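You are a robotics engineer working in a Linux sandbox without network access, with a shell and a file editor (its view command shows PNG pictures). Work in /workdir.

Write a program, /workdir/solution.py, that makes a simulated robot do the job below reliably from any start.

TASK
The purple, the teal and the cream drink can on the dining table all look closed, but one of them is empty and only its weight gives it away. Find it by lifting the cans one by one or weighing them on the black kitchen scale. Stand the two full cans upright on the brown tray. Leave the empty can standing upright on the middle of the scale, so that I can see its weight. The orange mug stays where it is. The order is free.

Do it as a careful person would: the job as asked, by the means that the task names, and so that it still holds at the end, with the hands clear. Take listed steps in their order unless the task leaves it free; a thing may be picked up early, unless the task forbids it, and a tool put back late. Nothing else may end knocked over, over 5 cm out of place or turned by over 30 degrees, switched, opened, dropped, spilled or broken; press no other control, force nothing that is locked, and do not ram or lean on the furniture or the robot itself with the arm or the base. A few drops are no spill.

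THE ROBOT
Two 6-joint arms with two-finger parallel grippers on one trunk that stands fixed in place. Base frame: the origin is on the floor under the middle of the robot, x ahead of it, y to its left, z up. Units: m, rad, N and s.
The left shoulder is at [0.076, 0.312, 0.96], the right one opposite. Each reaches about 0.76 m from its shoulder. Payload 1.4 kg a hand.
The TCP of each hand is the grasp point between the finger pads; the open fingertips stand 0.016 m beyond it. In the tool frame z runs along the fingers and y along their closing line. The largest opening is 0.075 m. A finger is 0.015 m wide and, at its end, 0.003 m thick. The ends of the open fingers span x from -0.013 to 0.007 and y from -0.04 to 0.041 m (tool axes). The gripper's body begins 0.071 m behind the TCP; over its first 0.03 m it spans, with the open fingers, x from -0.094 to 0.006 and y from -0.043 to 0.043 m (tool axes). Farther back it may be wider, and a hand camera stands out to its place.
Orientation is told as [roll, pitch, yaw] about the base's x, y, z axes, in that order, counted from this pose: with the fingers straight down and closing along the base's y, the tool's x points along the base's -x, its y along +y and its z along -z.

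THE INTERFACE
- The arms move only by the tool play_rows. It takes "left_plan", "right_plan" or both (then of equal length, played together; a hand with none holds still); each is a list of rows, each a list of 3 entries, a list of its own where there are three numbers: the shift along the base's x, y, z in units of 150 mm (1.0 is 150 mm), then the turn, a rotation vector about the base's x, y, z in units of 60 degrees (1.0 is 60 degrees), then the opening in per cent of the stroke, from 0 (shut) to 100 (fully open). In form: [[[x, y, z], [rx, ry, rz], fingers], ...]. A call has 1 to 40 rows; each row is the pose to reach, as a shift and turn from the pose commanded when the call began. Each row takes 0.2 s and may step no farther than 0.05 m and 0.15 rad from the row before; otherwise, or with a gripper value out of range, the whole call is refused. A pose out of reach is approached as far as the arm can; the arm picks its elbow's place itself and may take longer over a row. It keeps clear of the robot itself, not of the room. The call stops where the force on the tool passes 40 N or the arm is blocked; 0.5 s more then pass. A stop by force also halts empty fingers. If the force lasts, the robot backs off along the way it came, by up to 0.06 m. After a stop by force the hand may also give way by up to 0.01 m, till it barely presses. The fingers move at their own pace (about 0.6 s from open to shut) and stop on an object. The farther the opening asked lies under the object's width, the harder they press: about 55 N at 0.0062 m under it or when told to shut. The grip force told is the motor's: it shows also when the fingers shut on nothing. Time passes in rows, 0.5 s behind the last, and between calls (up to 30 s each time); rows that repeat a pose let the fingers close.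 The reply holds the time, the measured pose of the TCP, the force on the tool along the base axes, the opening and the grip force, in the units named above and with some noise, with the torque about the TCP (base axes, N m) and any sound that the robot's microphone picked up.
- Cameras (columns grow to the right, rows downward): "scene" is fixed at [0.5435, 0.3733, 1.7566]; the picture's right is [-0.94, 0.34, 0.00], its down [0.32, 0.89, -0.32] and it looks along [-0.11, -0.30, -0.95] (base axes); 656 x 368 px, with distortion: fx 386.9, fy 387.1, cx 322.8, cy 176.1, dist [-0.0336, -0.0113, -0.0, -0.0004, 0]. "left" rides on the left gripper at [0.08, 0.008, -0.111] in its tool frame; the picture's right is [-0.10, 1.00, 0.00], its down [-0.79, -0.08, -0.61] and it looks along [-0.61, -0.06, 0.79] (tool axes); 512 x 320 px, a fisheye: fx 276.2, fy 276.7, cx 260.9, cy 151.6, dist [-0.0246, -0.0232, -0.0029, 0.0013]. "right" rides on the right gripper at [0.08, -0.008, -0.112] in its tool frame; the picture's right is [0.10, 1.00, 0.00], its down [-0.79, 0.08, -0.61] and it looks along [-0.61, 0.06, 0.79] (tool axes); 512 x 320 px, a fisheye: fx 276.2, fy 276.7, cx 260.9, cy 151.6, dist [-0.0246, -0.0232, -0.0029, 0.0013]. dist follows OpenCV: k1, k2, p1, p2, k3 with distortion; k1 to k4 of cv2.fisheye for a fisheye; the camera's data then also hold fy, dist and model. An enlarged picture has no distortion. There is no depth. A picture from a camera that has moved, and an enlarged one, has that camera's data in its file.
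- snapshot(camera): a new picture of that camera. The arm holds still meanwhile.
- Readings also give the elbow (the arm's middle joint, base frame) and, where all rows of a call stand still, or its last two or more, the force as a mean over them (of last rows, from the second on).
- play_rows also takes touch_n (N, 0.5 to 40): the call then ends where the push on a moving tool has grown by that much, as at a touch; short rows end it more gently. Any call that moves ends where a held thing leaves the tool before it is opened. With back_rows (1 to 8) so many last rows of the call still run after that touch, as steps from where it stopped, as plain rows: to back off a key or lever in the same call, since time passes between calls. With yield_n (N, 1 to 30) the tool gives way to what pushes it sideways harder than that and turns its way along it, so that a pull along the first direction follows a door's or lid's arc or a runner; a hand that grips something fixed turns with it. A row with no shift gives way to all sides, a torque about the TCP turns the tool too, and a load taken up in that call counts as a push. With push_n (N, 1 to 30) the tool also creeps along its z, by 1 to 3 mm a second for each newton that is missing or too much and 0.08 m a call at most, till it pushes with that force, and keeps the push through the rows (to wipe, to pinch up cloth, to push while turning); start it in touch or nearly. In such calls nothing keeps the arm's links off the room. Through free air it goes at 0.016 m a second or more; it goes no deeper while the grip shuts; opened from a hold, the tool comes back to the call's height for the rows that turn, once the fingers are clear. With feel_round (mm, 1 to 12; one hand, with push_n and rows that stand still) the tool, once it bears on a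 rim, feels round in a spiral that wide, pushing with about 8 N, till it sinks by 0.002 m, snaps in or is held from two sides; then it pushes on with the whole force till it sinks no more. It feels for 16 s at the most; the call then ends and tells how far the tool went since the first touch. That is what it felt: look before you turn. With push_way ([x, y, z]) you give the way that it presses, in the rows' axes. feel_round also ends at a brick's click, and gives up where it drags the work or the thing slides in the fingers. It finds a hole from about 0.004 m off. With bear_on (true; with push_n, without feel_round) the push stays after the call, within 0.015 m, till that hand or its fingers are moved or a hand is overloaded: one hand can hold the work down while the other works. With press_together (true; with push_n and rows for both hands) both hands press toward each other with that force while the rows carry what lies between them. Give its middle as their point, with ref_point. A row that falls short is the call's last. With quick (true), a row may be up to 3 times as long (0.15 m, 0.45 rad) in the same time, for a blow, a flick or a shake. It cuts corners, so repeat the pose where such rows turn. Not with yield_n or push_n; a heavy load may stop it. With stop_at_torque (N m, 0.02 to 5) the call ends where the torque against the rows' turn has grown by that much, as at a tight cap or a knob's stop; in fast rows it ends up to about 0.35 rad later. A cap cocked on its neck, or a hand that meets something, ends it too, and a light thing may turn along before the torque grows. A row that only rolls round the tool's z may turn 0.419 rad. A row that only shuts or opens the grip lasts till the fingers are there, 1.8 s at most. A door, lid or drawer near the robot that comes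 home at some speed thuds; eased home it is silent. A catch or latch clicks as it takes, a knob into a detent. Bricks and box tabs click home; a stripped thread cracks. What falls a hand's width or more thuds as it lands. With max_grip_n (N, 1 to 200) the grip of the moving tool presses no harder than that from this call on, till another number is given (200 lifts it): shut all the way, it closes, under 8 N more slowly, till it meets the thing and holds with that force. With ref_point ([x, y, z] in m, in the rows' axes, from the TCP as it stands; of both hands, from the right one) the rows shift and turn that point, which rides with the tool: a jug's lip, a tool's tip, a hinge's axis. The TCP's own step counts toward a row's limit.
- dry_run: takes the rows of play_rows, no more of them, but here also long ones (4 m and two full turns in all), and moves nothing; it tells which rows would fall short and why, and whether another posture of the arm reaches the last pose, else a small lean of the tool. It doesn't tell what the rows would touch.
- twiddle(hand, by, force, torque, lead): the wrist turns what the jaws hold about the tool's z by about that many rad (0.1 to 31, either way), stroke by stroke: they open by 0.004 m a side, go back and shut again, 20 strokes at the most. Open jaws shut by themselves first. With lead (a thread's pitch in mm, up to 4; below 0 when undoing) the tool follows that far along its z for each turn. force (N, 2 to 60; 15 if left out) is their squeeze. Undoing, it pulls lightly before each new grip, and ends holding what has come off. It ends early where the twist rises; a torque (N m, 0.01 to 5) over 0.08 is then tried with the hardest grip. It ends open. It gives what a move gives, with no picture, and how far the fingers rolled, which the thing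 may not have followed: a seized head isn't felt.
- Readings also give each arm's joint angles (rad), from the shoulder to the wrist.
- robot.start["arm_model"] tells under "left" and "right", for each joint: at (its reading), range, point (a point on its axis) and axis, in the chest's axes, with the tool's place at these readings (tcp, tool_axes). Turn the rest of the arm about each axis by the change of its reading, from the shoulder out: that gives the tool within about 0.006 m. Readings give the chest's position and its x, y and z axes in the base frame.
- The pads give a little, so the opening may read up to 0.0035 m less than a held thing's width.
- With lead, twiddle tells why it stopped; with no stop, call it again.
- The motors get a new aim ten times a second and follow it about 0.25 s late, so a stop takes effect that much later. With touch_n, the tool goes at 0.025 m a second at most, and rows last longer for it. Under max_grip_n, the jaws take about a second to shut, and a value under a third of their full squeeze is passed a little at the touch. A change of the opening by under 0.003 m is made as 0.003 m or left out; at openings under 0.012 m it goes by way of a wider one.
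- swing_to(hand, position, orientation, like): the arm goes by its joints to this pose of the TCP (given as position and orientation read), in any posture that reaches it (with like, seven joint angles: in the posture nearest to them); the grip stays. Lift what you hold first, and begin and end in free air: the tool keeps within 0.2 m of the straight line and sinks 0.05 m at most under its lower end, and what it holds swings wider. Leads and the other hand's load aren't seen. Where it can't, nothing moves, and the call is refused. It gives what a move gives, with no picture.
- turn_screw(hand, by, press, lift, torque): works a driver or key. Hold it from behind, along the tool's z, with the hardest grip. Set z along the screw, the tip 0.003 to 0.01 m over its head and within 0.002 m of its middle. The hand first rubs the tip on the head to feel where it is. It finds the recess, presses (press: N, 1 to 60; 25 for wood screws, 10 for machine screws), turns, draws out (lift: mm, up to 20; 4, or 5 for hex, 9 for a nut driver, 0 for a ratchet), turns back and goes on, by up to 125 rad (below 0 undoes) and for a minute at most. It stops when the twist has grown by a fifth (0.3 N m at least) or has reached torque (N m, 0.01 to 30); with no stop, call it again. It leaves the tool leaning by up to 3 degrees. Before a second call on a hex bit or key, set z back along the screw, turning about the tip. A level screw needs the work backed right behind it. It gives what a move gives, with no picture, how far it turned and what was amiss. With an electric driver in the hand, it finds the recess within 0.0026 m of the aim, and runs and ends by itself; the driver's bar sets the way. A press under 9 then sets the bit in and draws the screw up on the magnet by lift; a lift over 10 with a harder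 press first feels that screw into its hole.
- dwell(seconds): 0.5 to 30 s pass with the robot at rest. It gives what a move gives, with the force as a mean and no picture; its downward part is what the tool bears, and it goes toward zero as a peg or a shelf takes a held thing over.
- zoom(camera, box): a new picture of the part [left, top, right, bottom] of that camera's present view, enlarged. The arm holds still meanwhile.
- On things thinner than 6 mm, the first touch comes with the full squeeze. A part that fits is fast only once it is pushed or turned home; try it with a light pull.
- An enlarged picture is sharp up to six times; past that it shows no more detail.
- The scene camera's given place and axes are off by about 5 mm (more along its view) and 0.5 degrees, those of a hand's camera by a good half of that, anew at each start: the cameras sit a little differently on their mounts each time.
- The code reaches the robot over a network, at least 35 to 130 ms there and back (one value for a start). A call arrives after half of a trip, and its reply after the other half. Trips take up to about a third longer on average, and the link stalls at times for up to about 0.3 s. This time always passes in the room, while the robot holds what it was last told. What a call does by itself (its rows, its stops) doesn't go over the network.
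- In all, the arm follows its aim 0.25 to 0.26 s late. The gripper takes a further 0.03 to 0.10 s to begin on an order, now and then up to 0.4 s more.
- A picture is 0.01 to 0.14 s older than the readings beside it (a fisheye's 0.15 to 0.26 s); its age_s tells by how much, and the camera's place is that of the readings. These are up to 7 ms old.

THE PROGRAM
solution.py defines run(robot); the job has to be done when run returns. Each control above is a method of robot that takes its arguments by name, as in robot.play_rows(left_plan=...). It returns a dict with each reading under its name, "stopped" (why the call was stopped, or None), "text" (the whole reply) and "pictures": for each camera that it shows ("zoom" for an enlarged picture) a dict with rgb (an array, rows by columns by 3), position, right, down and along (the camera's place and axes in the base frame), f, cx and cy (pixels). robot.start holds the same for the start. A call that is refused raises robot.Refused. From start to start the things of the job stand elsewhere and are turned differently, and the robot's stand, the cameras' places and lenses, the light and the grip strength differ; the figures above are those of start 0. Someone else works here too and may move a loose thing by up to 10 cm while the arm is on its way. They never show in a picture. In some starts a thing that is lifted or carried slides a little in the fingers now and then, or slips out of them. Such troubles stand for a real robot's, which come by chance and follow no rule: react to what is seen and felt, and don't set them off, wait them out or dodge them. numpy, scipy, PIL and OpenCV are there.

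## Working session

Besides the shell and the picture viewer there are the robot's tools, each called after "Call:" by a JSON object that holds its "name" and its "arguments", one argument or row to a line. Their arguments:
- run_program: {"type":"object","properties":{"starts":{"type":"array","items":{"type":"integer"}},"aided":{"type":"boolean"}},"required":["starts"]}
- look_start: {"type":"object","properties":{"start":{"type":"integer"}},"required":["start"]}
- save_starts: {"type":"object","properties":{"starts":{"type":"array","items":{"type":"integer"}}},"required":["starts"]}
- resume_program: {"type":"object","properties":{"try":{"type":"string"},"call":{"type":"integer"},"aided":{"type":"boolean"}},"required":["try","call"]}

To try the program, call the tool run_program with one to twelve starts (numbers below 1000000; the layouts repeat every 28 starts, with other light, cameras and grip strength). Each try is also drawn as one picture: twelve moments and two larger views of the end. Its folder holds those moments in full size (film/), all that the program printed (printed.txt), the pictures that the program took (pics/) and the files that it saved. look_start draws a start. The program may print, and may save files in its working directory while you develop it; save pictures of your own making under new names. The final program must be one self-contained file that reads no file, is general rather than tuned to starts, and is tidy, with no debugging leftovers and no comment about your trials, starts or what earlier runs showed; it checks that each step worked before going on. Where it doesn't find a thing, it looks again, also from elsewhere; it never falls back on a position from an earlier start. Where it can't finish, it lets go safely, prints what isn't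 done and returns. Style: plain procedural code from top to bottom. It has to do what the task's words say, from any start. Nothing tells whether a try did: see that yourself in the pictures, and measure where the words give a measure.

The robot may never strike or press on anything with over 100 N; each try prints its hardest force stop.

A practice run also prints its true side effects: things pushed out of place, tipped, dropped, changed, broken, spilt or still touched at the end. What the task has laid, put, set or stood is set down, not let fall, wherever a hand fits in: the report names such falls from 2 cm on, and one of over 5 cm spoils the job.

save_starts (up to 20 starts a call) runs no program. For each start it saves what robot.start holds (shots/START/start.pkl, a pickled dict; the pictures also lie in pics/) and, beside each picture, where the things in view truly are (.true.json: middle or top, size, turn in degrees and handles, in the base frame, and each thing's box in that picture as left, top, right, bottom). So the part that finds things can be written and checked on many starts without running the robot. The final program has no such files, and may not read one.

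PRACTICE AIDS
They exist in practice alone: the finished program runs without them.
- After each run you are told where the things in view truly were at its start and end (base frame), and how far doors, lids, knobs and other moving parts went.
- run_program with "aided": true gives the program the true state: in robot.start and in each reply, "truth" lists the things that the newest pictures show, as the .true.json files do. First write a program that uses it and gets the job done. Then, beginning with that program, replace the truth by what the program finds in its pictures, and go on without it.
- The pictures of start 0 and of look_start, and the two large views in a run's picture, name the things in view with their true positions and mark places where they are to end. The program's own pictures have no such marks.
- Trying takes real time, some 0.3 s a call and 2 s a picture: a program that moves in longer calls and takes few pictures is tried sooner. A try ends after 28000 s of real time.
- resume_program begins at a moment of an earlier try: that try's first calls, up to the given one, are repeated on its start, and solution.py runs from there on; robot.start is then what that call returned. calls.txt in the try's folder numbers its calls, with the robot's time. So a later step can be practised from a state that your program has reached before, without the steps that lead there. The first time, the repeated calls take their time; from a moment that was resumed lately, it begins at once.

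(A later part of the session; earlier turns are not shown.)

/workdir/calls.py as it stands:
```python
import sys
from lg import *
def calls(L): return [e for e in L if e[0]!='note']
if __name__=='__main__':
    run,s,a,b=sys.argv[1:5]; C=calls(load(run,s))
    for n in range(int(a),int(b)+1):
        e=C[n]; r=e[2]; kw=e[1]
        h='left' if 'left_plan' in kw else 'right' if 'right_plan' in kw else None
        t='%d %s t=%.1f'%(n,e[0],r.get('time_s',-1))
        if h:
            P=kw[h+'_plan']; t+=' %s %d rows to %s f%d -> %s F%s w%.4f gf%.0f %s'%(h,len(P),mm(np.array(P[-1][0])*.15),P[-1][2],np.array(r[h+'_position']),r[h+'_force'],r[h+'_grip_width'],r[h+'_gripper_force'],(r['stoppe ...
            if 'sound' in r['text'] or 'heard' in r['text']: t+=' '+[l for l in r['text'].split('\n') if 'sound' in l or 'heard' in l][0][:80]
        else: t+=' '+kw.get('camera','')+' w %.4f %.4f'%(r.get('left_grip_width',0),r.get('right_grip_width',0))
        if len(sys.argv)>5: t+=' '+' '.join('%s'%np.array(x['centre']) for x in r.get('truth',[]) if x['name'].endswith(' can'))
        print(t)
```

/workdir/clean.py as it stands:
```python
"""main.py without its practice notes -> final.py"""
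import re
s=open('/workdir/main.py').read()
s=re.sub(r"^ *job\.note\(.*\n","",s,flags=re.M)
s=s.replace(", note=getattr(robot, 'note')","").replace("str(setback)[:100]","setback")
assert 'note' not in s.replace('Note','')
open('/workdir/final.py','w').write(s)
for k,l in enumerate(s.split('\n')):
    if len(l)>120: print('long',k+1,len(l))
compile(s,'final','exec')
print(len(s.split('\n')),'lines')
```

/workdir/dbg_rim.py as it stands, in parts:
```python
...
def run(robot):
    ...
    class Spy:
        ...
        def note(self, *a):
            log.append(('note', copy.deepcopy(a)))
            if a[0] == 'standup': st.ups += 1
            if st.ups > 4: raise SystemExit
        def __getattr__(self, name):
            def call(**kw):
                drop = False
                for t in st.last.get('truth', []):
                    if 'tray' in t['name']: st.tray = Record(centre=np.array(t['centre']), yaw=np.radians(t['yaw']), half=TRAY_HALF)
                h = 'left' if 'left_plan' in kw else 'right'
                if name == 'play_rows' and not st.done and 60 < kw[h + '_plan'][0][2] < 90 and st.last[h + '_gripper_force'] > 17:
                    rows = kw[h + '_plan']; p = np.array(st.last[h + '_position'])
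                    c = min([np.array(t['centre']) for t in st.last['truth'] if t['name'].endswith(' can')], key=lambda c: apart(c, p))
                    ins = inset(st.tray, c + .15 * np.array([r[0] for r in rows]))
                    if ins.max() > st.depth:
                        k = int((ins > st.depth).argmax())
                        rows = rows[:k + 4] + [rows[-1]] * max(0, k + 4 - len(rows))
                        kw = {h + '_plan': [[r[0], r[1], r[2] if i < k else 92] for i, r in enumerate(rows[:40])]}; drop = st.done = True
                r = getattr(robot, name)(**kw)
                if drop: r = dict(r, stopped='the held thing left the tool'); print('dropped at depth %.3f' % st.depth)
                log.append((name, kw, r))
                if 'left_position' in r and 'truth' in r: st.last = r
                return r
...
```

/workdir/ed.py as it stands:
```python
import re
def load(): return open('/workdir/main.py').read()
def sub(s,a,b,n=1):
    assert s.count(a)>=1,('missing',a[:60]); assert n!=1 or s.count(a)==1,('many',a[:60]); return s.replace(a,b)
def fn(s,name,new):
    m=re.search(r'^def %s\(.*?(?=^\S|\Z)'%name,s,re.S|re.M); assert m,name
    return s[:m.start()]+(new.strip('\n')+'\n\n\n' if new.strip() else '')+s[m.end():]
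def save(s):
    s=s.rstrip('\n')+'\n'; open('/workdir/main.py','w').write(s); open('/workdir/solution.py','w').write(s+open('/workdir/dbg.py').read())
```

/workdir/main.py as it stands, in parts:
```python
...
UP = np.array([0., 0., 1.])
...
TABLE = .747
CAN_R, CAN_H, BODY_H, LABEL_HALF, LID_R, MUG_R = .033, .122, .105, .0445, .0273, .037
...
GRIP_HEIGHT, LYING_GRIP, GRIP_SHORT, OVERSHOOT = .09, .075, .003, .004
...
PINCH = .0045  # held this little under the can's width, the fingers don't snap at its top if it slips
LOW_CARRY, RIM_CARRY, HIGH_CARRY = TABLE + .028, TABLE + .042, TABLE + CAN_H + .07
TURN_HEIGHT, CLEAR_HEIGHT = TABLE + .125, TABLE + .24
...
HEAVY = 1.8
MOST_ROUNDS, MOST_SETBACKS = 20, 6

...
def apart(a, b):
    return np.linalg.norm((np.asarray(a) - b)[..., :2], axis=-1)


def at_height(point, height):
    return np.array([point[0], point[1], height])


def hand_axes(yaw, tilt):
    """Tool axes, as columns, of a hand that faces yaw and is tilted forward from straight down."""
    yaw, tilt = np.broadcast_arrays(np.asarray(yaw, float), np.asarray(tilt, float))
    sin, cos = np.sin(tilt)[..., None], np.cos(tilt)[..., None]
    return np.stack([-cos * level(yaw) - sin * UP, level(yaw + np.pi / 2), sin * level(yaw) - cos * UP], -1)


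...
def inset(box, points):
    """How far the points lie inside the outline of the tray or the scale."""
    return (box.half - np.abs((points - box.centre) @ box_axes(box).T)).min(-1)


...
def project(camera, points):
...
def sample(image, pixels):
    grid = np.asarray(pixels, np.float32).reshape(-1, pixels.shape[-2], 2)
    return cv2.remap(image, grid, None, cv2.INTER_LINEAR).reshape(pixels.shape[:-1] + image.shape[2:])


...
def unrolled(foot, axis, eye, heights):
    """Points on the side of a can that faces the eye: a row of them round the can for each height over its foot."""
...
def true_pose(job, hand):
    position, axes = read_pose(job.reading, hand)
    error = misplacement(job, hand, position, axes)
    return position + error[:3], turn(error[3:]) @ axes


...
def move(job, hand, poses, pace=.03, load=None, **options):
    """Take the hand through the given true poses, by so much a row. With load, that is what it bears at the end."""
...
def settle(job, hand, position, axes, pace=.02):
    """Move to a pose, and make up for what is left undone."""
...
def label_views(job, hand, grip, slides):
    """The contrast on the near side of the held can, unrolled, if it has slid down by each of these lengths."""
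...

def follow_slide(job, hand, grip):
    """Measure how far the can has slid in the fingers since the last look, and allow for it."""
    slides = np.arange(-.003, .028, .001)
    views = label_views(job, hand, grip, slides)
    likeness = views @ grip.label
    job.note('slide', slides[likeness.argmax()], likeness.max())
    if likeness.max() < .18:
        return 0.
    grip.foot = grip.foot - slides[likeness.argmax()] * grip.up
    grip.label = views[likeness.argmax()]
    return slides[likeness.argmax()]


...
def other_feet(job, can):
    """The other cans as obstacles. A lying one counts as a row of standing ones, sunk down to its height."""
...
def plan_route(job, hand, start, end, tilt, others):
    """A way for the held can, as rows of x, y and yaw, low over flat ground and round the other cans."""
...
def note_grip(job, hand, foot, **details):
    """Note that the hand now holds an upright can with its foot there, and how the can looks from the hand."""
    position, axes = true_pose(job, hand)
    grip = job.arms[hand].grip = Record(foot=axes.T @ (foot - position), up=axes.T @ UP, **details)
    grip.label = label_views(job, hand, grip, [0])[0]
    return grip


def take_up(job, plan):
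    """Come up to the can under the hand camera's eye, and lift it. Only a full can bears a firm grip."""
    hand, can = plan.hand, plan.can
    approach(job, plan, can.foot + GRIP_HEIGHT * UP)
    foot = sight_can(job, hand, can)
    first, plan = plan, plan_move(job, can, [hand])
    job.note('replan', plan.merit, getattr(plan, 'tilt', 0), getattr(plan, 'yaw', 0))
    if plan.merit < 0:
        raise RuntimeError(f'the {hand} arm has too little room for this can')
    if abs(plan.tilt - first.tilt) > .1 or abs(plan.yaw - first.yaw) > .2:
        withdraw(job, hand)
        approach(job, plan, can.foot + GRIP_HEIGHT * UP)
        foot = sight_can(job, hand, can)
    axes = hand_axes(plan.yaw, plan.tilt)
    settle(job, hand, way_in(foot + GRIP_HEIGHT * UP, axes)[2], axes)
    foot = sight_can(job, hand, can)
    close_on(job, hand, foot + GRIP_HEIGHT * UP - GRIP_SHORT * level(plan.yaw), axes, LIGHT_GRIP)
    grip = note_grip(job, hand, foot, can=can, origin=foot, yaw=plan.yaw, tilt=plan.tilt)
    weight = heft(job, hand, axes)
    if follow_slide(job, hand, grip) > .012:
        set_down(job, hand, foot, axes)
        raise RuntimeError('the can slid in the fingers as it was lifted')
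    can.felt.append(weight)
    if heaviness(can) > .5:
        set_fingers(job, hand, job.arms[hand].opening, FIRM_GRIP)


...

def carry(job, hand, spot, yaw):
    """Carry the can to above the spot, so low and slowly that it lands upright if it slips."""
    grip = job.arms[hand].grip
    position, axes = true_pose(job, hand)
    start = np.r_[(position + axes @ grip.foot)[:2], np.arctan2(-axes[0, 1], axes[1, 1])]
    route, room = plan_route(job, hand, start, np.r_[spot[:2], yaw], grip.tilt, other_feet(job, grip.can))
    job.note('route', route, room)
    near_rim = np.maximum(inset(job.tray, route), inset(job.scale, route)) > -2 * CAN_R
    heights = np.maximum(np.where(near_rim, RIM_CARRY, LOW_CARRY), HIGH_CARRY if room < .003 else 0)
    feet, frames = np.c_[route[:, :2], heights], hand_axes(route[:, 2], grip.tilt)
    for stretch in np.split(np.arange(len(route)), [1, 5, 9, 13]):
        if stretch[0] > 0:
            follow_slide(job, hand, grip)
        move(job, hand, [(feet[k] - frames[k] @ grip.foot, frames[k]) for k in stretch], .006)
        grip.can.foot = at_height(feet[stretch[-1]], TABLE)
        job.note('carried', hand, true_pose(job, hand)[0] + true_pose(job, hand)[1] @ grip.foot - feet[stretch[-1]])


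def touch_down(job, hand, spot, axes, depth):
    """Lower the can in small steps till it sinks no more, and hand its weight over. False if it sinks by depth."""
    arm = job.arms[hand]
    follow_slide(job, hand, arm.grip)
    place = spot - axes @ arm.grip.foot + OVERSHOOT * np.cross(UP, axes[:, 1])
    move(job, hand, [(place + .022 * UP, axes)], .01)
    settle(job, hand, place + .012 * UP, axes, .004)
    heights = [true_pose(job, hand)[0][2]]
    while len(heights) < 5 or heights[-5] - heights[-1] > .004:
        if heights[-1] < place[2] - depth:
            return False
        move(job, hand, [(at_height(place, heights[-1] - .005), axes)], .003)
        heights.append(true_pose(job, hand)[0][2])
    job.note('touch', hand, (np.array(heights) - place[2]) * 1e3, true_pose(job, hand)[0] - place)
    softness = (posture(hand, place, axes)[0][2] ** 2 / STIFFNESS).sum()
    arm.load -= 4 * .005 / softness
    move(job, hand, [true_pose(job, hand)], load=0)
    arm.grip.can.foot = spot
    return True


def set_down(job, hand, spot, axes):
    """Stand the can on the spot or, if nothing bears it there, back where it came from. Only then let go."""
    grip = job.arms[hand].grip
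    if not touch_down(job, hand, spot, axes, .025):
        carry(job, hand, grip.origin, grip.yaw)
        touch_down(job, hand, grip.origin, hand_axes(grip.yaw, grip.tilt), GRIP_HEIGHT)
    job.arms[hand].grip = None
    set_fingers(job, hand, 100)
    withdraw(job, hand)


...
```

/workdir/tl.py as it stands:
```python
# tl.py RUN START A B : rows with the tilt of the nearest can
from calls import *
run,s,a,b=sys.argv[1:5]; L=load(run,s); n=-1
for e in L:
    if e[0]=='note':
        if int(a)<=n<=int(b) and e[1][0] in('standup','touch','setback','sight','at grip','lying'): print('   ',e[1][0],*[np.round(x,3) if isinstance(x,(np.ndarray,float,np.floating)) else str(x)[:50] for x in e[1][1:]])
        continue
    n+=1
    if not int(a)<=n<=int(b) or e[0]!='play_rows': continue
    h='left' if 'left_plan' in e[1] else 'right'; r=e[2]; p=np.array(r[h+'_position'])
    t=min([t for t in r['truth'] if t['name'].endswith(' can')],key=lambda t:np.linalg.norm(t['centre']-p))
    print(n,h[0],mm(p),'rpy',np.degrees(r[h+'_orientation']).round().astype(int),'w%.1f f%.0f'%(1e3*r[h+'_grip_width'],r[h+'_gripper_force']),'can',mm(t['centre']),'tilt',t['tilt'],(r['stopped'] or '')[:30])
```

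```bash
cd /workdir && cat > e51.py <<'EOF'
from ed import *
s=load()
s=sub(s,"LOW_CARRY, RIM_CARRY, HIGH_CARRY = TABLE + .028,","LOW_CARRY, RIM_CARRY, HIGH_CARRY = TABLE + .030,")
s=sub(s,"MOST_ROUNDS, MOST_SETBACKS","LOOK_EVERY, MOST_SLIDE = .05, .012\nMOST_ROUNDS, MOST_SETBACKS")
s=fn(s,'follow_slide','''
def follow_slide(job, hand, grip):
    """Measure and allow for the can's slide since the last look. If it looks all different, it slid up to its top."""
    slides = np.arange(-.003, CAN_H - GRIP_HEIGHT, .001)
    views = label_views(job, hand, grip, slides)
    likeness = views @ grip.label
    job.note('slide', slides[likeness.argmax()], likeness.max())
    best = likeness.argmax() if likeness.max() > .18 else -1
    grip.foot, grip.label, grip.slid = grip.foot - slides[best] * grip.up, views[best], grip.slid + slides[best]
''')
s=sub(s,"Record(foot=axes.T @ (foot - position), up=axes.T @ UP, **details)","Record(foot=axes.T @ (foot - position), up=axes.T @ UP, slid=0, **details)")
s=sub(s,'''    if follow_slide(job, hand, grip) > .012:
        set_down(job, hand, foot, axes)
        raise RuntimeError('the can slid in the fingers as it was lifted')
''','''    check_hold(job, hand, foot)
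''')
s=sub(s,"    grip = note_grip(job, hand, foot, can=can, origin=foot,","    note_grip(job, hand, foot, can=can, origin=foot,")
s=sub(s,'''    grip.label = label_views(job, hand, grip, [0])[0]
    return grip
''','''    grip.label = label_views(job, hand, grip, [0])[0]


def check_hold(job, hand, spot):
    """Allow for a slide of the can. After a long one, stand it on the spot below, if there is one, to grip it anew."""
    grip = job.arms[hand].grip
    follow_slide(job, hand, grip)
    if grip.slid > MOST_SLIDE and spot is not None:
        grip.slid = 0
        set_down(job, hand, spot, true_pose(job, hand)[1])
        raise RuntimeError('the can slid in the fingers')
''')
s=fn(s,'carry','''
def carry(job, hand, spot, yaw):
    """Carry the can to above the spot, so low and slowly that it lands upright if it slips."""
    grip = job.arms[hand].grip
    position, axes = true_pose(job, hand)
    start = np.r_[(position + axes @ grip.foot)[:2], np.arctan2(-axes[0, 1], axes[1, 1])]
    route, room = plan_route(job, hand, start, np.r_[spot[:2], yaw], grip.tilt, other_feet(job, grip.can))
    job.note('route', route, room)
    rim_gap = -np.maximum(inset(job.tray, route), inset(job.scale, route)) - CAN_R
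    heights = np.maximum(np.where(rim_gap < CAN_R, RIM_CARRY, LOW_CARRY), HIGH_CARRY if room < .003 else 0)
    feet, frames = np.c_[route[:, :2], heights], hand_axes(route[:, 2], grip.tilt)
    stages = np.ceil(np.cumsum(np.r_[0, apart(route[1:], route[:-1])]) / LOOK_EVERY)
    for stage in np.unique(stages):
        stretch = np.flatnonzero(stages == stage)
        move(job, hand, [(feet[k] - frames[k] @ grip.foot, frames[k]) for k in stretch], .006)
        end = stretch[-1]
        grip.can.foot = at_height(feet[end], TABLE)
        job.note('carried', hand, true_pose(job, hand)[0] + true_pose(job, hand)[1] @ grip.foot - feet[end])
        if 0 < end < len(route) - 1:
            check_hold(job, hand, grip.can.foot if rim_gap[end] > .01 and heights[end] < HIGH_CARRY else None)
''')
s=sub(s,'''    move(job, hand, [(place + .022 * UP, axes)], .01)
    settle(job, hand, place + .012 * UP, axes, .004)
''','''    above = max(true_pose(job, hand)[0][2] - place[2], 0)
    move(job, hand, [(place + min(above, .022) * UP, axes)], .01)
    settle(job, hand, place + min(above, .012) * UP, axes, .004)
''')
s=sub(s,"touch_down(job, hand, spot, axes, .025)","touch_down(job, hand, spot, axes, .04)")
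save(s)
EOF
python e51.py && python clean.py && cat > sl3.py <<'EOF'
import pickle,glob
from calls import *
L=pickle.load(open(glob.glob('runs/042_start256/log.pkl')[0],'rb'))
for e in L[:75]:
    if e[0]=='note' and e[1][0] in('slide','carried','setback'): print(e[1])
EOF
python sl3.py; python tl.py 42 256 24 34
```

```text
24 l  308  201  867 rpy [ -3 -49 -57] w65.2 f12 can  311  199  843 tilt 0 
26 l  308  201  867 rpy [ -3 -49 -57] w65.2 f22 can  310  198  843 tilt 1 
28 l  308  200  860 rpy [ -4 -49 -57] w65.2 f22 can  310  198  836 tilt 1 
30 l  456  172  870 rpy [ -2 -52 -47] w63.0 f17 can  448  179  812 tilt 11 
32 l  577  160  888 rpy [  0 -51 -37] w60.2 f0 can  461   92  780 tilt 90 stopped in row 22 (left hand):
    setback the can slipped out of the fingers
33 l  577  160  887 rpy [  0 -51 -37] w70.2 f0 can  461   92  780 tilt 90 
34 l  576  160  942 rpy [  0 -51 -37] w70.2 f0 can  461   92  780 tilt 90 Traceback (most recent call last):
  File "/workdir/clean.py", line 6, in <module>
    assert 'note' not in s.replace('Note','')
           ^^^^^^^^^^^^^^^^^^^^^^^^^^^^^^^^^^
AssertionError
python3.13: can't open file '/workdir/sl3.py': [Errno 2] No such file or directory
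```

```bash
cd /workdir && sed -i "s/assert 'note' not in s.replace('Note','')/assert '.note' not in s and 'note=' not in s/" clean.py && python clean.py && cp main.py exp/main_hold1.py && tail -22 solution.py | head -5
```

```text
1314 lines
        if setbacks == MOST_SETBACKS:
            break
    give_up(job)
```

Call:
{"name": "run_program", "arguments": {
  "starts": [256,262,263,264,265,266,267,268,269,270,271,272],
  "aided": true
}}

```text
start 256: the program ran to its end; ended at 234 s after 167 calls; force stops 0; side effects: none; picture: runs/043_start256/film.png
truly, at the start (base frame, m): drink can middle [0.312, 0.199, 0.808], turned -51.0 degrees; amenity tray middle [0.649, 0.163, 0.758], turned 171.0 degrees; drink can middle [0.32, -0.05, 0.808], turned -89.0 degrees; empty can middle [0.415, 0.027, 0.808], turned -66.0 degrees; kitchen scale pan top [0.58, -0.081, 0.765], turned -180.0 degrees; kitchen scale tare button middle [0.525, 0.023, 0.766], slid to -0.0 (shut 0.0, open 0.002); kitchen scale middle [0.58, -0.063, 0.756], turned -180.0 degrees
truly, at the end (base frame, m): drink can middle [0.684, 0.16, 0.813], turned -2.0 degrees; amenity tray middle [0.649, 0.163, 0.758], turned 170.0 degrees; drink can middle [0.599, 0.164, 0.813], turned -39.0 degrees; empty can middle [0.578, -0.089, 0.826], turned -46.0 degrees; kitchen scale pan top [0.58, -0.081, 0.765], turned -180.0 degrees
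truly, parts that move: kitchen scale tare button slides from 0 (shut) to 2 (open) mm: -0 at the start, -0 to -0 on the way, -0 at the end
Done: the full cans stand on the tray and the empty one on the scale.

start 262: the program ran to its end; ended at 257 s after 179 calls; force stops 0; side effects: none; picture: runs/043_start262/film.png
truly, at the start (base frame, m): drink can middle [0.324, 0.116, 0.808], turned 172.0 degrees; amenity tray middle [0.689, 0.103, 0.758], turned 177.0 degrees; drink can middle [0.35, -0.14, 0.808], turned 115.0 degrees; empty can middle [0.309, -0.005, 0.808], turned -168.0 degrees; kitchen scale pan top [0.58, -0.131, 0.765], turned 180.0 degrees; kitchen scale tare button middle [0.525, -0.027, 0.766], slid to -0.0 (shut 0.0, open 0.002); kitchen scale middle [0.58, -0.113, 0.756], turned 180.0 degrees
truly, at the end (base frame, m): drink can middle [0.715, 0.117, 0.813], turned -140.0 degrees; amenity tray middle [0.689, 0.103, 0.758], turned 177.0 degrees; drink can middle [0.63, 0.112, 0.813], turned 153.0 degrees; empty can middle [0.579, -0.13, 0.826], turned 151.0 degrees; kitchen scale pan top [0.58, -0.131, 0.765], turned 180.0 degrees
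truly, parts that move: kitchen scale tare button slides from 0 (shut) to 2 (open) mm: -0 at the start, -0 to -0 on the way, -0 at the end
Done: the full cans stand on the tray and the empty one on the scale.

start 263: the program ran to its end; ended at 264 s after 191 calls; force stops 0; side effects: none; picture: runs/043_start263/film.png
truly, at the start (base frame, m): drink can middle [0.33, 0.115, 0.808], turned -107.0 degrees; amenity tray middle [0.65, 0.165, 0.758], turned -164.0 degrees; drink can middle [0.306, -0.124, 0.808], turned -111.0 degrees; empty can middle [0.403, -0.095, 0.808], turned 180.0 degrees; kitchen scale pan top [0.58, -0.131, 0.765], turned 180.0 degrees; kitchen scale tare button middle [0.525, -0.027, 0.766], slid to -0.0 (shut 0.0, open 0.002); kitchen scale middle [0.58, -0.113, 0.756], turned 180.0 degrees
truly, at the end (base frame, m): drink can middle [0.694, 0.179, 0.813], turned -85.0 degrees; amenity tray middle [0.65, 0.165, 0.758], turned -164.0 degrees; drink can middle [0.601, 0.149, 0.813], turned -57.0 degrees; empty can middle [0.581, -0.131, 0.826], turned 148.0 degrees; kitchen scale pan top [0.58, -0.131, 0.765], turned 180.0 degrees
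truly, parts that move: kitchen scale tare button slides from 0 (shut) to 2 (open) mm: -0 at the start, -0 to -0 on the way, -0 at the end
Setback: the can is not where it was seen
Done: the full cans stand on the tray and the empty one on the scale.

start 264: the program ran to its end; ended at 231 s after 165 calls; force stops 0; side effects: none; picture: runs/043_start264/film.png
truly, at the start (base frame, m): drink can middle [0.383, 0.151, 0.808], turned -104.0 degrees; amenity tray middle [0.608, 0.191, 0.758], turned 15.0 degrees; drink can middle [0.356, -0.04, 0.808], turned -118.0 degrees; empty can middle [0.4, 0.057, 0.808], turned 180.0 degrees; kitchen scale pan top [0.58, -0.081, 0.765], turned 180.0 degrees; kitchen scale tare button middle [0.525, 0.023, 0.766], slid to -0.0 (shut 0.0, open 0.002); kitchen scale middle [0.58, -0.063, 0.756], turned 180.0 degrees
truly, at the end (base frame, m): drink can middle [0.651, 0.205, 0.813], turned -57.0 degrees; amenity tray middle [0.608, 0.191, 0.758], turned 15.0 degrees; drink can middle [0.563, 0.175, 0.813], turned -68.0 degrees; empty can middle [0.583, -0.072, 0.826], turned -137.0 degrees; kitchen scale pan top [0.58, -0.081, 0.765], turned 180.0 degrees
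truly, parts that move: kitchen scale tare button slides from 0 (shut) to 2 (open) mm: -0 at the start, -0 to -0 on the way, -0 at the end
Done: the full cans stand on the tray and the empty one on the scale.

start 265: the program ran to its end; ended at 253 s after 175 calls; force stops 0; side effects: none; picture: runs/043_start265/film.png
truly, at the start (base frame, m): drink can middle [0.324, 0.143, 0.808], turned 108.0 degrees; amenity tray middle [0.547, 0.122, 0.758], turned 174.0 degrees; drink can middle [0.338, -0.174, 0.808], turned 63.0 degrees; empty can middle [0.408, -0.035, 0.808], turned -22.0 degrees; kitchen scale pan top [0.58, -0.131, 0.765], turned 180.0 degrees; kitchen scale tare button middle [0.525, -0.027, 0.766], slid to -0.0 (shut 0.0, open 0.002); kitchen scale middle [0.58, -0.113, 0.756], turned 180.0 degrees
truly, at the end (base frame, m): drink can middle [0.598, 0.109, 0.813], turned 148.0 degrees; amenity tray middle [0.547, 0.122, 0.758], turned 174.0 degrees; drink can middle [0.504, 0.122, 0.813], turned 101.0 degrees; empty can middle [0.58, -0.128, 0.826], turned -32.0 degrees; kitchen scale pan top [0.58, -0.131, 0.765], turned 180.0 degrees
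truly, parts that move: kitchen scale tare button slides from 0 (shut) to 2 (open) mm: -0 at the start, -0 to -0 on the way, -0 at the end
Setback: the can is not where it was seen
Done: the full cans stand on the tray and the empty one on the scale.

start 266: the program ran to its end; ended at 324 s after 217 calls; force stops 0; side effects: none; picture: runs/043_start266/film.png
truly, at the start (base frame, m): drink can middle [0.393, 0.179, 0.808], turned 42.0 degrees; amenity tray middle [0.724, 0.18, 0.758], turned 175.0 degrees; drink can middle [0.372, -0.093, 0.808], turned -10.0 degrees; empty can middle [0.352, 0.037, 0.808], turned -18.0 degrees; kitchen scale pan top [0.58, -0.081, 0.765], turned 180.0 degrees; kitchen scale tare button middle [0.525, 0.023, 0.766], slid to -0.0 (shut 0.0, open 0.002); kitchen scale middle [0.58, -0.063, 0.756], turned 180.0 degrees
truly, at the end (base frame, m): drink can middle [0.739, 0.2, 0.813], turned 108.0 degrees; amenity tray middle [0.724, 0.18, 0.758], turned 175.0 degrees; drink can middle [0.661, 0.175, 0.813], turned 51.0 degrees; empty can middle [0.581, -0.077, 0.826], turned -44.0 degrees
truly, parts that move: kitchen scale tare button slides from 0 (shut) to 2 (open) mm: -0 at the start, -0 to -0 on the way, -0 at the end
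Setback: the can is not where it was seen
Setback: the can slipped out of the fingers
Done: the full cans stand on the tray and the empty one on the scale.

start 267: the program ran to its end; ended at 235 s after 168 calls; force stops 0; side effects: none; picture: runs/043_start267/film.png
truly, at the start (base frame, m): drink can middle [0.434, 0.252, 0.808], turned -102.0 degrees; amenity tray middle [0.656, 0.182, 0.758], turned 178.0 degrees; drink can middle [0.427, -0.092, 0.808], turned -53.0 degrees; empty can middle [0.445, 0.109, 0.808], turned -12.0 degrees; kitchen scale pan top [0.58, -0.081, 0.765], turned 180.0 degrees; kitchen scale tare button middle [0.525, 0.023, 0.766], slid to -0.0 (shut 0.0, open 0.002); kitchen scale middle [0.58, -0.063, 0.756], turned 180.0 degrees
truly, at the end (base frame, m): drink can middle [0.708, 0.18, 0.813], turned -105.0 degrees; amenity tray middle [0.656, 0.182, 0.758], turned 178.0 degrees; drink can middle [0.608, 0.182, 0.813], turned -22.0 degrees; empty can middle [0.584, -0.076, 0.826], turned -16.0 degrees; kitchen scale pan top [0.58, -0.081, 0.765], turned 180.0 degrees
truly, parts that move: kitchen scale tare button slides from 0 (shut) to 2 (open) mm: -0 at the start, -0 to -0 on the way, -0 at the end
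Done: the full cans stand on the tray and the empty one on the scale.

start 268: the program ran to its end; ended at 278 s after 189 calls; force stops 0; side effects: none; picture: runs/043_start268/film.png
truly, at the start (base frame, m): drink can middle [0.334, 0.085, 0.808], turned -34.0 degrees; amenity tray middle [0.608, 0.11, 0.758], turned -7.0 degrees; drink can middle [0.307, -0.111, 0.808], turned -97.0 degrees; empty can middle [0.425, -0.081, 0.808], turned 13.0 degrees; kitchen scale pan top [0.58, -0.181, 0.765], turned 180.0 degrees; kitchen scale tare button middle [0.525, -0.077, 0.766], slid to -0.0 (shut 0.0, open 0.002); kitchen scale middle [0.58, -0.163, 0.756], turned 180.0 degrees
truly, at the end (base frame, m): drink can middle [0.653, 0.105, 0.813], turned 8.0 degrees; amenity tray middle [0.608, 0.11, 0.758], turned -7.0 degrees; drink can middle [0.551, 0.11, 0.813], turned -59.0 degrees; empty can middle [0.58, -0.181, 0.826], turned -28.0 degrees; kitchen scale pan top [0.58, -0.181, 0.765], turned 180.0 degrees
truly, parts that move: kitchen scale tare button slides from 0 (shut) to 2 (open) mm: -0 at the start, -0 to -0 on the way, -0 at the end
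Setback: the can slipped out of the fingers
Done: the full cans stand on the tray and the empty one on the scale.

start 269: the program ran to its end; ended at 230 s after 164 calls; force stops 0; side effects: none; picture: runs/043_start269/film.png
truly, at the start (base frame, m): drink can middle [0.349, 0.185, 0.808], turned -149.0 degrees; amenity tray middle [0.608, 0.202, 0.758], turned 32.0 degrees; drink can middle [0.338, -0.04, 0.808], turned -76.0 degrees; empty can middle [0.433, 0.022, 0.808], turned 80.0 degrees; kitchen scale pan top [0.58, -0.081, 0.765], turned 180.0 degrees; kitchen scale tare button middle [0.525, 0.023, 0.766], slid to -0.0 (shut 0.0, open 0.002); kitchen scale middle [0.58, -0.063, 0.756], turned 180.0 degrees
truly, at the end (base frame, m): drink can middle [0.645, 0.221, 0.813], turned -104.0 degrees; amenity tray middle [0.608, 0.202, 0.758], turned 32.0 degrees; drink can middle [0.569, 0.162, 0.813], turned -9.0 degrees; empty can middle [0.574, -0.079, 0.826], turned 32.0 degrees; kitchen scale pan top [0.58, -0.081, 0.765], turned 180.0 degrees
truly, parts that move: kitchen scale tare button slides from 0 (shut) to 2 (open) mm: -0 at the start, -0 to -0 on the way, -0 at the end
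Done: the full cans stand on the tray and the empty one on the scale.

start 270: the program ran to its end; ended at 310 s after 202 calls; force stops 0; side effects: none; picture: runs/043_start270/film.png
truly, at the start (base frame, m): drink can middle [0.344, 0.166, 0.808], turned -116.0 degrees; amenity tray middle [0.648, 0.101, 0.758], turned 1.0 degrees; drink can middle [0.354, -0.139, 0.808], turned 90.0 degrees; empty can middle [0.373, -0.046, 0.808], turned -51.0 degrees; kitchen scale pan top [0.58, -0.131, 0.765], turned 180.0 degrees; kitchen scale tare button middle [0.525, -0.027, 0.766], slid to -0.0 (shut 0.0, open 0.002); kitchen scale middle [0.58, -0.113, 0.756], turned 180.0 degrees
truly, at the end (base frame, m): drink can middle [0.695, 0.105, 0.813], turned -81.0 degrees; amenity tray middle [0.648, 0.101, 0.758], turned 1.0 degrees; drink can middle [0.599, 0.092, 0.813], turned 120.0 degrees; empty can middle [0.576, -0.129, 0.826], turned -13.0 degrees; kitchen scale pan top [0.58, -0.131, 0.765], turned 180.0 degrees
truly, parts that move: kitchen scale tare button slides from 0 (shut) to 2 (open) mm: -0 at the start, -0 to -0 on the way, -0 at the end
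Setback: the can slipped out of the fingers
Done: the full cans stand on the tray and the empty one on the scale.

start 271: the program ran to its end; ended at 258 s after 183 calls; force stops 0; side effects: none; picture: runs/043_start271/film.png
truly, at the start (base frame, m): drink can middle [0.387, 0.234, 0.808], turned -25.0 degrees; amenity tray middle [0.631, 0.192, 0.758], turned 10.0 degrees; drink can middle [0.429, -0.088, 0.808], turned 151.0 degrees; empty can middle [0.33, 0.103, 0.808], turned 107.0 degrees; kitchen scale pan top [0.58, -0.081, 0.765], turned 180.0 degrees; kitchen scale tare button middle [0.525, 0.023, 0.766], slid to -0.0 (shut 0.0, open 0.002); kitchen scale middle [0.58, -0.063, 0.756], turned 180.0 degrees
truly, at the end (base frame, m): drink can middle [0.667, 0.197, 0.813], turned -3.0 degrees; amenity tray middle [0.631, 0.192, 0.758], turned 10.0 degrees; drink can middle [0.575, 0.172, 0.813], turned -167.0 degrees; empty can middle [0.573, -0.08, 0.826], turned 127.0 degrees; kitchen scale pan top [0.58, -0.081, 0.765], turned 180.0 degrees
truly, parts that move: kitchen scale tare button slides from 0 (shut) to 2 (open) mm: -0 at the start, -0 to -0 on the way, -0 at the end
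Setback: the can is not where it was seen
Done: the full cans stand on the tray and the empty one on the scale.

start 272: the program ran to its end; ended at 289 s after 193 calls; force stops 0; side effects: none; picture: runs/043_start272/film.png
truly, at the start (base frame, m): drink can middle [0.315, 0.181, 0.808], turned 143.0 degrees; amenity tray middle [0.636, 0.106, 0.758], turned -5.0 degrees; drink can middle [0.311, -0.115, 0.808], turned -139.0 degrees; empty can middle [0.387, 0.056, 0.808], turned -70.0 degrees; kitchen scale pan top [0.58, -0.131, 0.765], turned 180.0 degrees; kitchen scale tare button middle [0.525, -0.027, 0.766], slid to -0.0 (shut 0.0, open 0.002); kitchen scale middle [0.58, -0.113, 0.756], turned 180.0 degrees
truly, at the end (base frame, m): drink can middle [0.658, 0.111, 0.813], turned -147.0 degrees; amenity tray middle [0.636, 0.106, 0.758], turned -5.0 degrees; drink can middle [0.578, 0.091, 0.813], turned -83.0 degrees; empty can middle [0.584, -0.13, 0.826], turned -89.0 degrees; kitchen scale pan top [0.58, -0.131, 0.765], turned 180.0 degrees
truly, parts that move: kitchen scale tare button slides from 0 (shut) to 2 (open) mm: -0 at the start, -0 to -0 on the way, -0 at the end
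Setback: the can is not where it was seen
Setback: the can is not where it was seen
Done: the full cans stand on the tray and the empty one on the scale.
```

```bash
cd /workdir && cat > col.py <<'EOF'
import pickle,glob,re,numpy as np,cv2,main as M
for d in sorted(glob.glob('runs/04[23]_*/log.pkl')):
    st=pickle.load(open(d,'rb'))[0][2]; cam=st['pictures']['scene']; out=[]
    for t in st['truth']:
        if t['name'].endswith(' can'):
            p=M.unrolled(np.array(t['centre'])-.061*M.UP,M.UP,cam['position'],np.arange(.03,.1,.003))
            c=M.sample(cam['rgb'],M.project(cam,p)).reshape(-1,3); c=c[c.max(1)>=np.median(c.max(1))]
            c=np.median(c,0); out.append((t['name'][:5],'purple' if c[1]<min(c[0],c[2])-8 else 'teal' if c[0]<c[1]-15 else 'cream',c.astype(int).tolist()))
    print(d[5:17],out)
EOF
python col.py
```

```text
042_start250 [('drink', 'cream', [105, 73, 73]), ('drink', 'cream', [147, 136, 101]), ('empty', 'cream', [120, 114, 100])]
042_start251 [('drink', 'purple', [165, 137, 152]), ('drink', 'cream', [144, 138, 111]), ('empty', 'teal', [140, 157, 158])]
042_start252 [('drink', 'cream', [166, 130, 135]), ('drink', 'cream', [159, 144, 110]), ('empty', 'cream', [113, 105, 89])]
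042_start253 [('drink', 'cream', [133, 104, 110]), ('drink', 'cream', [154, 150, 125]), ('empty', 'cream', [120, 110, 93])]
042_start254 [('drink', 'cream', [156, 139, 125]), ('drink', 'cream', [121, 118, 127]), ('empty', 'cream', [89, 77, 70])]
042_start255 [('drink', 'cream', [110, 90, 86]), ('drink', 'cream', [165, 156, 131]), ('empty', 'cream', [110, 106, 93])]
042_start256 [('drink', 'cream', [155, 118, 111]), ('drink', 'cream', [166, 146, 117]), ('empty', 'cream', [123, 106, 89])]
042_start257 [('drink', 'purple', [165, 139, 155]), ('drink', 'cream', [154, 148, 131]), ('empty', 'cream', [91, 105, 104])]
042_start258 [('drink', 'purple', [131, 110, 156]), ('drink', 'cream', [216, 228, 232]), ('empty', 'teal', [104, 125, 130])]
042_start259 [('drink', 'purple', [133, 106, 115]), ('drink', 'cream', [207, 194, 178]), ('empty', 'cream', [135, 123, 106])]
042_start260 [('drink', 'purple', [76, 55, 80]), ('drink', 'cream', [91, 86, 73]), ('empty', 'cream', [74, 76, 72])]
042_start261 [('drink', 'purple', [92, 71, 94]), ('drink', 'cream', [143, 131, 111]), ('empty', 'cream', [79, 80, 78])]
043_start256 [('drink', 'cream', [155, 118, 111]), ('drink', 'cream', [166, 146, 117]), ('empty', 'cream', [123, 106, 89])]
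043_start262 [('drink', 'cream', [183, 169, 162]), ('drink', 'cream', [133, 126, 105]), ('empty', 'cream', [166, 157, 146])]
043_start263 [('drink', 'cream', [168, 161, 164]), ('drink', 'cream', [168, 169, 176]), ('empty', 'cream', [44, 42, 43])]
043_start264 [('drink', 'purple', [108, 76, 100]), ('drink', 'cream', [180, 167, 135]), ('empty', 'cream', [80, 94, 92])]
043_start265 [('drink', 'purple', [173, 150, 185]), ('drink', 'cream', [208, 218, 218]), ('empty', 'cream', [136, 131, 112])]
043_start266 [('drink', 'cream', [132, 110, 117]), ('drink', 'cream', [167, 159, 143]), ('empty', 'cream', [80, 79, 76])]
043_start267 [('drink', 'purple', [86, 61, 74]), ('drink', 'cream', [116, 113, 92]), ('empty', 'cream', [109, 108, 107])]
043_start268 [('drink', 'cream', [151, 123, 131]), ('drink', 'cream', [156, 142, 119]), ('empty', 'cream', [75, 81, 73])]
043_start269 [('drink', 'cream', [110, 79, 83]), ('drink', 'cream', [154, 144, 120]), ('empty', 'cream', [138, 129, 118])]
043_start270 [('drink', 'purple', [95, 82, 123]), ('drink', 'cream', [135, 132, 112]), ('empty', 'cream', [55, 66, 68])]
043_start271 [('drink', 'purple', [119, 93, 131]), ('drink', 'cream', [156, 154, 138]), ('empty', 'teal', [113, 149, 161])]
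043_start272 [('drink', 'purple', [196, 155, 181]), ('drink', 'cream', [201, 170, 146]), ('empty', 'cream', [198, 175, 158])]
```

```bash
cd /workdir && python - <<'EOF'
s=open('dbg_rim.py').read()
s=s.replace("                    if ins.max() > st.depth:","                    second = [np.array(t['centre']) for t in st.last['truth'] if t['name'] == 'drink can'][-1]\n                    if ins.max() > st.depth and apart(second, c) < .001 and inset(st.tray, c) < st.depth:")
open('dbg_rim2.py','w').write(s)
EOF
cat main.py dbg_rim2.py > solution.py
```

```text
(no output)
```

Call:
{"name": "run_program", "arguments": {
  "starts": [273,274,275,276,277,278,279,280,281,282],
  "aided": true
}}

```text
start 273: the program ran to its end; ended at 2291 s after 1575 calls; force stops 0; side effects: drink can tipped; picture: runs/044_start273/film.png
truly, at the start (base frame, m): drink can middle [0.414, 0.251, 0.808], turned -17.0 degrees; amenity tray middle [0.68, 0.233, 0.758], turned -4.0 degrees; drink can middle [0.427, -0.09, 0.808], turned -82.0 degrees; empty can middle [0.315, 0.116, 0.808], turned -132.0 degrees; kitchen scale pan top [0.58, -0.081, 0.765], turned 180.0 degrees; kitchen scale tare button middle [0.525, 0.023, 0.766], slid to -0.0 (shut 0.0, open 0.002); kitchen scale middle [0.58, -0.063, 0.756], turned 180.0 degrees
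truly, at the end (base frame, m): drink can middle [0.73, 0.225, 0.813], turned 21.0 degrees; amenity tray middle [0.68, 0.231, 0.758], turned -4.0 degrees; drink can middle [0.402, 0.218, 0.78], turned 167.0 degrees; empty can middle [0.585, -0.079, 0.826], turned -149.0 degrees
truly, parts that move: kitchen scale tare button slides from 0 (shut) to 2 (open) mm: -0 at the start, -0 to -0 on the way, -0 at the end
Setback: the can is not where it was seen
dropped at depth 0.024
Setback: the can slipped out of the fingers
Not done: 1 of the full cans not seen standing on the tray.

start 274: the program ran to its end; ended at 2225 s after 1579 calls; force stops 0; side effects: drink can tipped; picture: runs/044_start274/film.png
truly, at the start (base frame, m): drink can middle [0.347, 0.104, 0.808], turned 33.0 degrees; amenity tray middle [0.606, 0.166, 0.758], turned -26.0 degrees; drink can middle [0.324, -0.167, 0.808], turned 63.0 degrees; empty can middle [0.387, -0.011, 0.808], turned 147.0 degrees; kitchen scale pan top [0.58, -0.131, 0.765], turned 180.0 degrees; kitchen scale tare button middle [0.525, -0.027, 0.766], slid to -0.0 (shut 0.0, open 0.002); kitchen scale middle [0.58, -0.113, 0.756], turned 180.0 degrees
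truly, at the end (base frame, m): drink can middle [0.651, 0.147, 0.813], turned 85.0 degrees; amenity tray middle [0.608, 0.168, 0.758], turned -26.0 degrees; drink can middle [0.571, 0.203, 0.793], turned 136.0 degrees; empty can middle [0.582, -0.128, 0.826], turned 135.0 degrees; kitchen scale pan top [0.58, -0.131, 0.765], turned 180.0 degrees
truly, parts that move: kitchen scale tare button slides from 0 (shut) to 2 (open) mm: -0 at the start, -0 to -0 on the way, -0 at the end
dropped at depth 0.008
Setback: the can slipped out of the fingers
Setback: the can slipped out of the fingers
Setback: the can slipped out of the fingers
Setback: the can slipped out of the fingers
Setback: the can slipped out of the fingers
Not done: 1 of the full cans not seen standing on the tray.

start 275: the program ran to its end; ended at 275 s after 193 calls; force stops 0; side effects: none; picture: runs/044_start275/film.png
truly, at the start (base frame, m): drink can middle [0.358, 0.209, 0.808], turned -157.0 degrees; amenity tray middle [0.587, 0.173, 0.758], turned -5.0 degrees; drink can middle [0.314, -0.119, 0.808], turned 142.0 degrees; empty can middle [0.44, 0.024, 0.808], turned -4.0 degrees; kitchen scale pan top [0.58, -0.081, 0.765], turned 180.0 degrees; kitchen scale tare button middle [0.525, 0.023, 0.766], slid to -0.0 (shut 0.0, open 0.002); kitchen scale middle [0.58, -0.063, 0.756], turned 180.0 degrees
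truly, at the end (base frame, m): drink can middle [0.634, 0.174, 0.813], turned -132.0 degrees; amenity tray middle [0.587, 0.174, 0.758], turned -5.0 degrees; drink can middle [0.536, 0.169, 0.813], turned -162.0 degrees; empty can middle [0.579, -0.083, 0.826], turned -4.0 degrees; kitchen scale pan top [0.58, -0.081, 0.765], turned 180.0 degrees
truly, parts that move: kitchen scale tare button slides from 0 (shut) to 2 (open) mm: -0 at the start, -0 to -0 on the way, -0 at the end
dropped at depth -0.014
Setback: the can slipped out of the fingers
Done: the full cans stand on the tray and the empty one on the scale.

start 276: the program ran to its end; ended at 553 s after 396 calls; force stops 0; side effects: none; picture: runs/044_start276/film.png
truly, at the start (base frame, m): drink can middle [0.308, 0.189, 0.808], turned 169.0 degrees; amenity tray middle [0.656, 0.171, 0.758], turned -169.0 degrees; drink can middle [0.375, -0.154, 0.808], turned 2.0 degrees; empty can middle [0.382, 0.021, 0.808], turned -107.0 degrees; kitchen scale pan top [0.58, -0.081, 0.765], turned 180.0 degrees; kitchen scale tare button middle [0.525, 0.023, 0.766], slid to -0.0 (shut 0.0, open 0.002); kitchen scale middle [0.58, -0.063, 0.756], turned 180.0 degrees
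truly, at the end (base frame, m): drink can middle [0.707, 0.203, 0.813], turned -136.0 degrees; amenity tray middle [0.657, 0.169, 0.758], turned -169.0 degrees; drink can middle [0.609, 0.16, 0.813], turned 28.0 degrees; empty can middle [0.583, -0.084, 0.826], turned -119.0 degrees; kitchen scale pan top [0.58, -0.081, 0.765], turned -180.0 degrees
truly, parts that move: kitchen scale tare button slides from 0 (shut) to 2 (open) mm: -0 at the start, -0 to -0 on the way, -0 at the end
dropped at depth 0.014
Setback: the can slipped out of the fingers
Done: the full cans stand on the tray and the empty one on the scale.

start 277: the program ran to its end; ended at 2281 s after 1674 calls; force stops 0; side effects: drink can tipped; picture: runs/044_start277/film.png
truly, at the start (base frame, m): drink can middle [0.468, 0.111, 0.808], turned -107.0 degrees; amenity tray middle [0.665, 0.147, 0.758], turned -157.0 degrees; drink can middle [0.316, -0.121, 0.808], turned 101.0 degrees; empty can middle [0.303, 0.038, 0.808], turned 13.0 degrees; kitchen scale pan top [0.58, -0.131, 0.765], turned 180.0 degrees; kitchen scale tare button middle [0.525, -0.027, 0.766], slid to -0.0 (shut 0.0, open 0.002); kitchen scale middle [0.58, -0.113, 0.756], turned 180.0 degrees
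truly, at the end (base frame, m): drink can middle [0.728, 0.201, 0.813], turned -101.0 degrees; amenity tray middle [0.665, 0.146, 0.758], turned -157.0 degrees; drink can middle [0.665, 0.142, 0.785], turned 75.0 degrees; empty can middle [0.584, -0.123, 0.826], turned -24.0 degrees
truly, parts that move: kitchen scale tare button slides from 0 (shut) to 2 (open) mm: -0 at the start, -0 to -0 on the way, -0 at the end
dropped at depth 0.027
Setback: the can slipped out of the fingers
Not done: 1 of the full cans not seen standing on the tray.

start 278: the program ran to its end; ended at 1994 s after 1283 calls; force stops 0; side effects: drink can tipped; picture: runs/044_start278/film.png
truly, at the start (base frame, m): drink can middle [0.41, 0.164, 0.808], turned -161.0 degrees; amenity tray middle [0.59, 0.107, 0.758], turned 180.0 degrees; drink can middle [0.428, -0.1, 0.808], turned 6.0 degrees; empty can middle [0.354, 0.03, 0.808], turned 82.0 degrees; kitchen scale pan top [0.58, -0.131, 0.765], turned 180.0 degrees; kitchen scale tare button middle [0.525, -0.027, 0.766], slid to -0.0 (shut 0.0, open 0.002); kitchen scale middle [0.58, -0.113, 0.756], turned 180.0 degrees
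truly, at the end (base frame, m): drink can middle [0.63, 0.108, 0.813], turned -137.0 degrees; amenity tray middle [0.578, 0.11, 0.758], turned 177.0 degrees; drink can middle [0.384, 0.16, 0.78], turned 152.0 degrees; empty can middle [0.578, -0.128, 0.826], turned 62.0 degrees; kitchen scale pan top [0.58, -0.131, 0.765], turned 180.0 degrees
truly, parts that move: kitchen scale tare button slides from 0 (shut) to 2 (open) mm: -0 at the start, -0 to -0 on the way, -0 at the end
Setback: the can is not where it was seen
Setback: the can is not where it was seen
dropped at depth 0.016
Setback: the can slipped out of the fingers
Setback: the left arm stopped in row 7 (left hand): the held thing left the tool; the commanded pose is now t
Setback: only 2 of the cans were found
Setback: the can slipped out of the fingers
Setback: the can slipped out of the fingers
Not done: 1 of the full cans not seen standing on the tray.

start 279: the program ran to its end; ended at 297 s after 210 calls; force stops 0; side effects: none; picture: runs/044_start279/film.png
truly, at the start (base frame, m): drink can middle [0.455, 0.134, 0.808], turned -4.0 degrees; amenity tray middle [0.685, 0.181, 0.758], turned -168.0 degrees; drink can middle [0.373, -0.165, 0.808], turned -21.0 degrees; empty can middle [0.394, 0.049, 0.808], turned -89.0 degrees; kitchen scale pan top [0.58, -0.131, 0.765], turned 180.0 degrees; kitchen scale tare button middle [0.525, -0.027, 0.766], slid to -0.0 (shut 0.0, open 0.002); kitchen scale middle [0.58, -0.113, 0.756], turned 180.0 degrees
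truly, at the end (base frame, m): drink can middle [0.704, 0.193, 0.813], turned 49.0 degrees; amenity tray middle [0.685, 0.181, 0.758], turned -168.0 degrees; drink can middle [0.62, 0.172, 0.813], turned 56.0 degrees; empty can middle [0.576, -0.131, 0.826], turned -107.0 degrees; kitchen scale pan top [0.58, -0.131, 0.765], turned 180.0 degrees
truly, parts that move: kitchen scale tare button slides from 0 (shut) to 2 (open) mm: -0 at the start, -0 to -0 on the way, -0 at the end
dropped at depth 0.011
Setback: the can slipped out of the fingers
Done: the full cans stand on the tray and the empty one on the scale.

start 280: the program ran to its end; ended at 2069 s after 1501 calls; force stops 0; side effects: drink can tipped; picture: runs/044_start280/film.png
truly, at the start (base frame, m): drink can middle [0.44, 0.163, 0.808], turned 157.0 degrees; amenity tray middle [0.648, 0.211, 0.758], turned 153.0 degrees; drink can middle [0.445, -0.126, 0.808], turned 49.0 degrees; empty can middle [0.383, 0.03, 0.808], turned -151.0 degrees; kitchen scale pan top [0.63, -0.081, 0.765], turned 180.0 degrees; kitchen scale tare button middle [0.575, 0.023, 0.766], slid to -0.0 (shut 0.0, open 0.002); kitchen scale middle [0.63, -0.063, 0.756], turned 180.0 degrees
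truly, at the end (base frame, m): drink can middle [0.695, 0.184, 0.813], turned 153.0 degrees; amenity tray middle [0.648, 0.211, 0.758], turned 153.0 degrees; drink can middle [0.572, 0.263, 0.792], turned -11.0 degrees; empty can middle [0.637, -0.088, 0.826], turned -163.0 degrees
truly, parts that move: kitchen scale tare button slides from 0 (shut) to 2 (open) mm: -0 at the start, -0 to -0 on the way, -0 at the end
Setback: the can is not where it was seen
Setback: the can slipped out of the fingers
dropped at depth 0.019
Setback: the can slipped out of the fingers
Setback: the can slipped out of the fingers
Setback: the can slipped out of the fingers
Not done: 1 of the full cans not seen standing on the tray.

start 281: the program ran to its end; ended at 419 s after 296 calls; force stops 0; side effects: none; picture: runs/044_start281/film.png
truly, at the start (base frame, m): drink can middle [0.367, 0.144, 0.808], turned 137.0 degrees; amenity tray middle [0.698, 0.111, 0.758], turned -176.0 degrees; drink can middle [0.36, -0.101, 0.808], turned -168.0 degrees; empty can middle [0.395, 0.021, 0.808], turned 94.0 degrees; kitchen scale pan top [0.63, -0.181, 0.765], turned 180.0 degrees; kitchen scale tare button middle [0.575, -0.077, 0.766], slid to -0.0 (shut 0.0, open 0.002); kitchen scale middle [0.63, -0.163, 0.756], turned 180.0 degrees
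truly, at the end (base frame, m): drink can middle [0.726, 0.124, 0.813], turned 179.0 degrees; amenity tray middle [0.698, 0.111, 0.758], turned -176.0 degrees; drink can middle [0.641, 0.118, 0.813], turned -34.0 degrees; empty can middle [0.631, -0.184, 0.826], turned 72.0 degrees; kitchen scale pan top [0.63, -0.181, 0.765], turned 180.0 degrees
truly, parts that move: kitchen scale tare button slides from 0 (shut) to 2 (open) mm: -0 at the start, -0 to -0 on the way, -0 at the end
dropped at depth -0.017
Setback: the can slipped out of the fingers
Done: the full cans stand on the tray and the empty one on the scale.

start 282: the program ran to its end; ended at 409 s after 286 calls; force stops 0; side effects: none; picture: runs/044_start282/film.png
truly, at the start (base frame, m): drink can middle [0.438, 0.14, 0.808], turned -50.0 degrees; amenity tray middle [0.685, 0.1, 0.758], turned 16.0 degrees; drink can middle [0.471, -0.103, 0.808], turned 12.0 degrees; empty can middle [0.422, 0.007, 0.808], turned 130.0 degrees; kitchen scale pan top [0.63, -0.181, 0.765], turned 180.0 degrees; kitchen scale tare button middle [0.575, -0.077, 0.766], slid to -0.0 (shut 0.0, open 0.002); kitchen scale middle [0.63, -0.163, 0.756], turned 180.0 degrees
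truly, at the end (base frame, m): drink can middle [0.724, 0.114, 0.813], turned -53.0 degrees; amenity tray middle [0.685, 0.1, 0.758], turned 16.0 degrees; drink can middle [0.633, 0.087, 0.813], turned 125.0 degrees; empty can middle [0.629, -0.172, 0.826], turned 142.0 degrees; kitchen scale pan top [0.63, -0.181, 0.765], turned 180.0 degrees
truly, parts that move: kitchen scale tare button slides from 0 (shut) to 2 (open) mm: -0 at the start, -0 to -0 on the way, -0 at the end
dropped at depth -0.002
Setback: the can slipped out of the fingers
Done: the full cans stand on the tray and the empty one on the scale.
```

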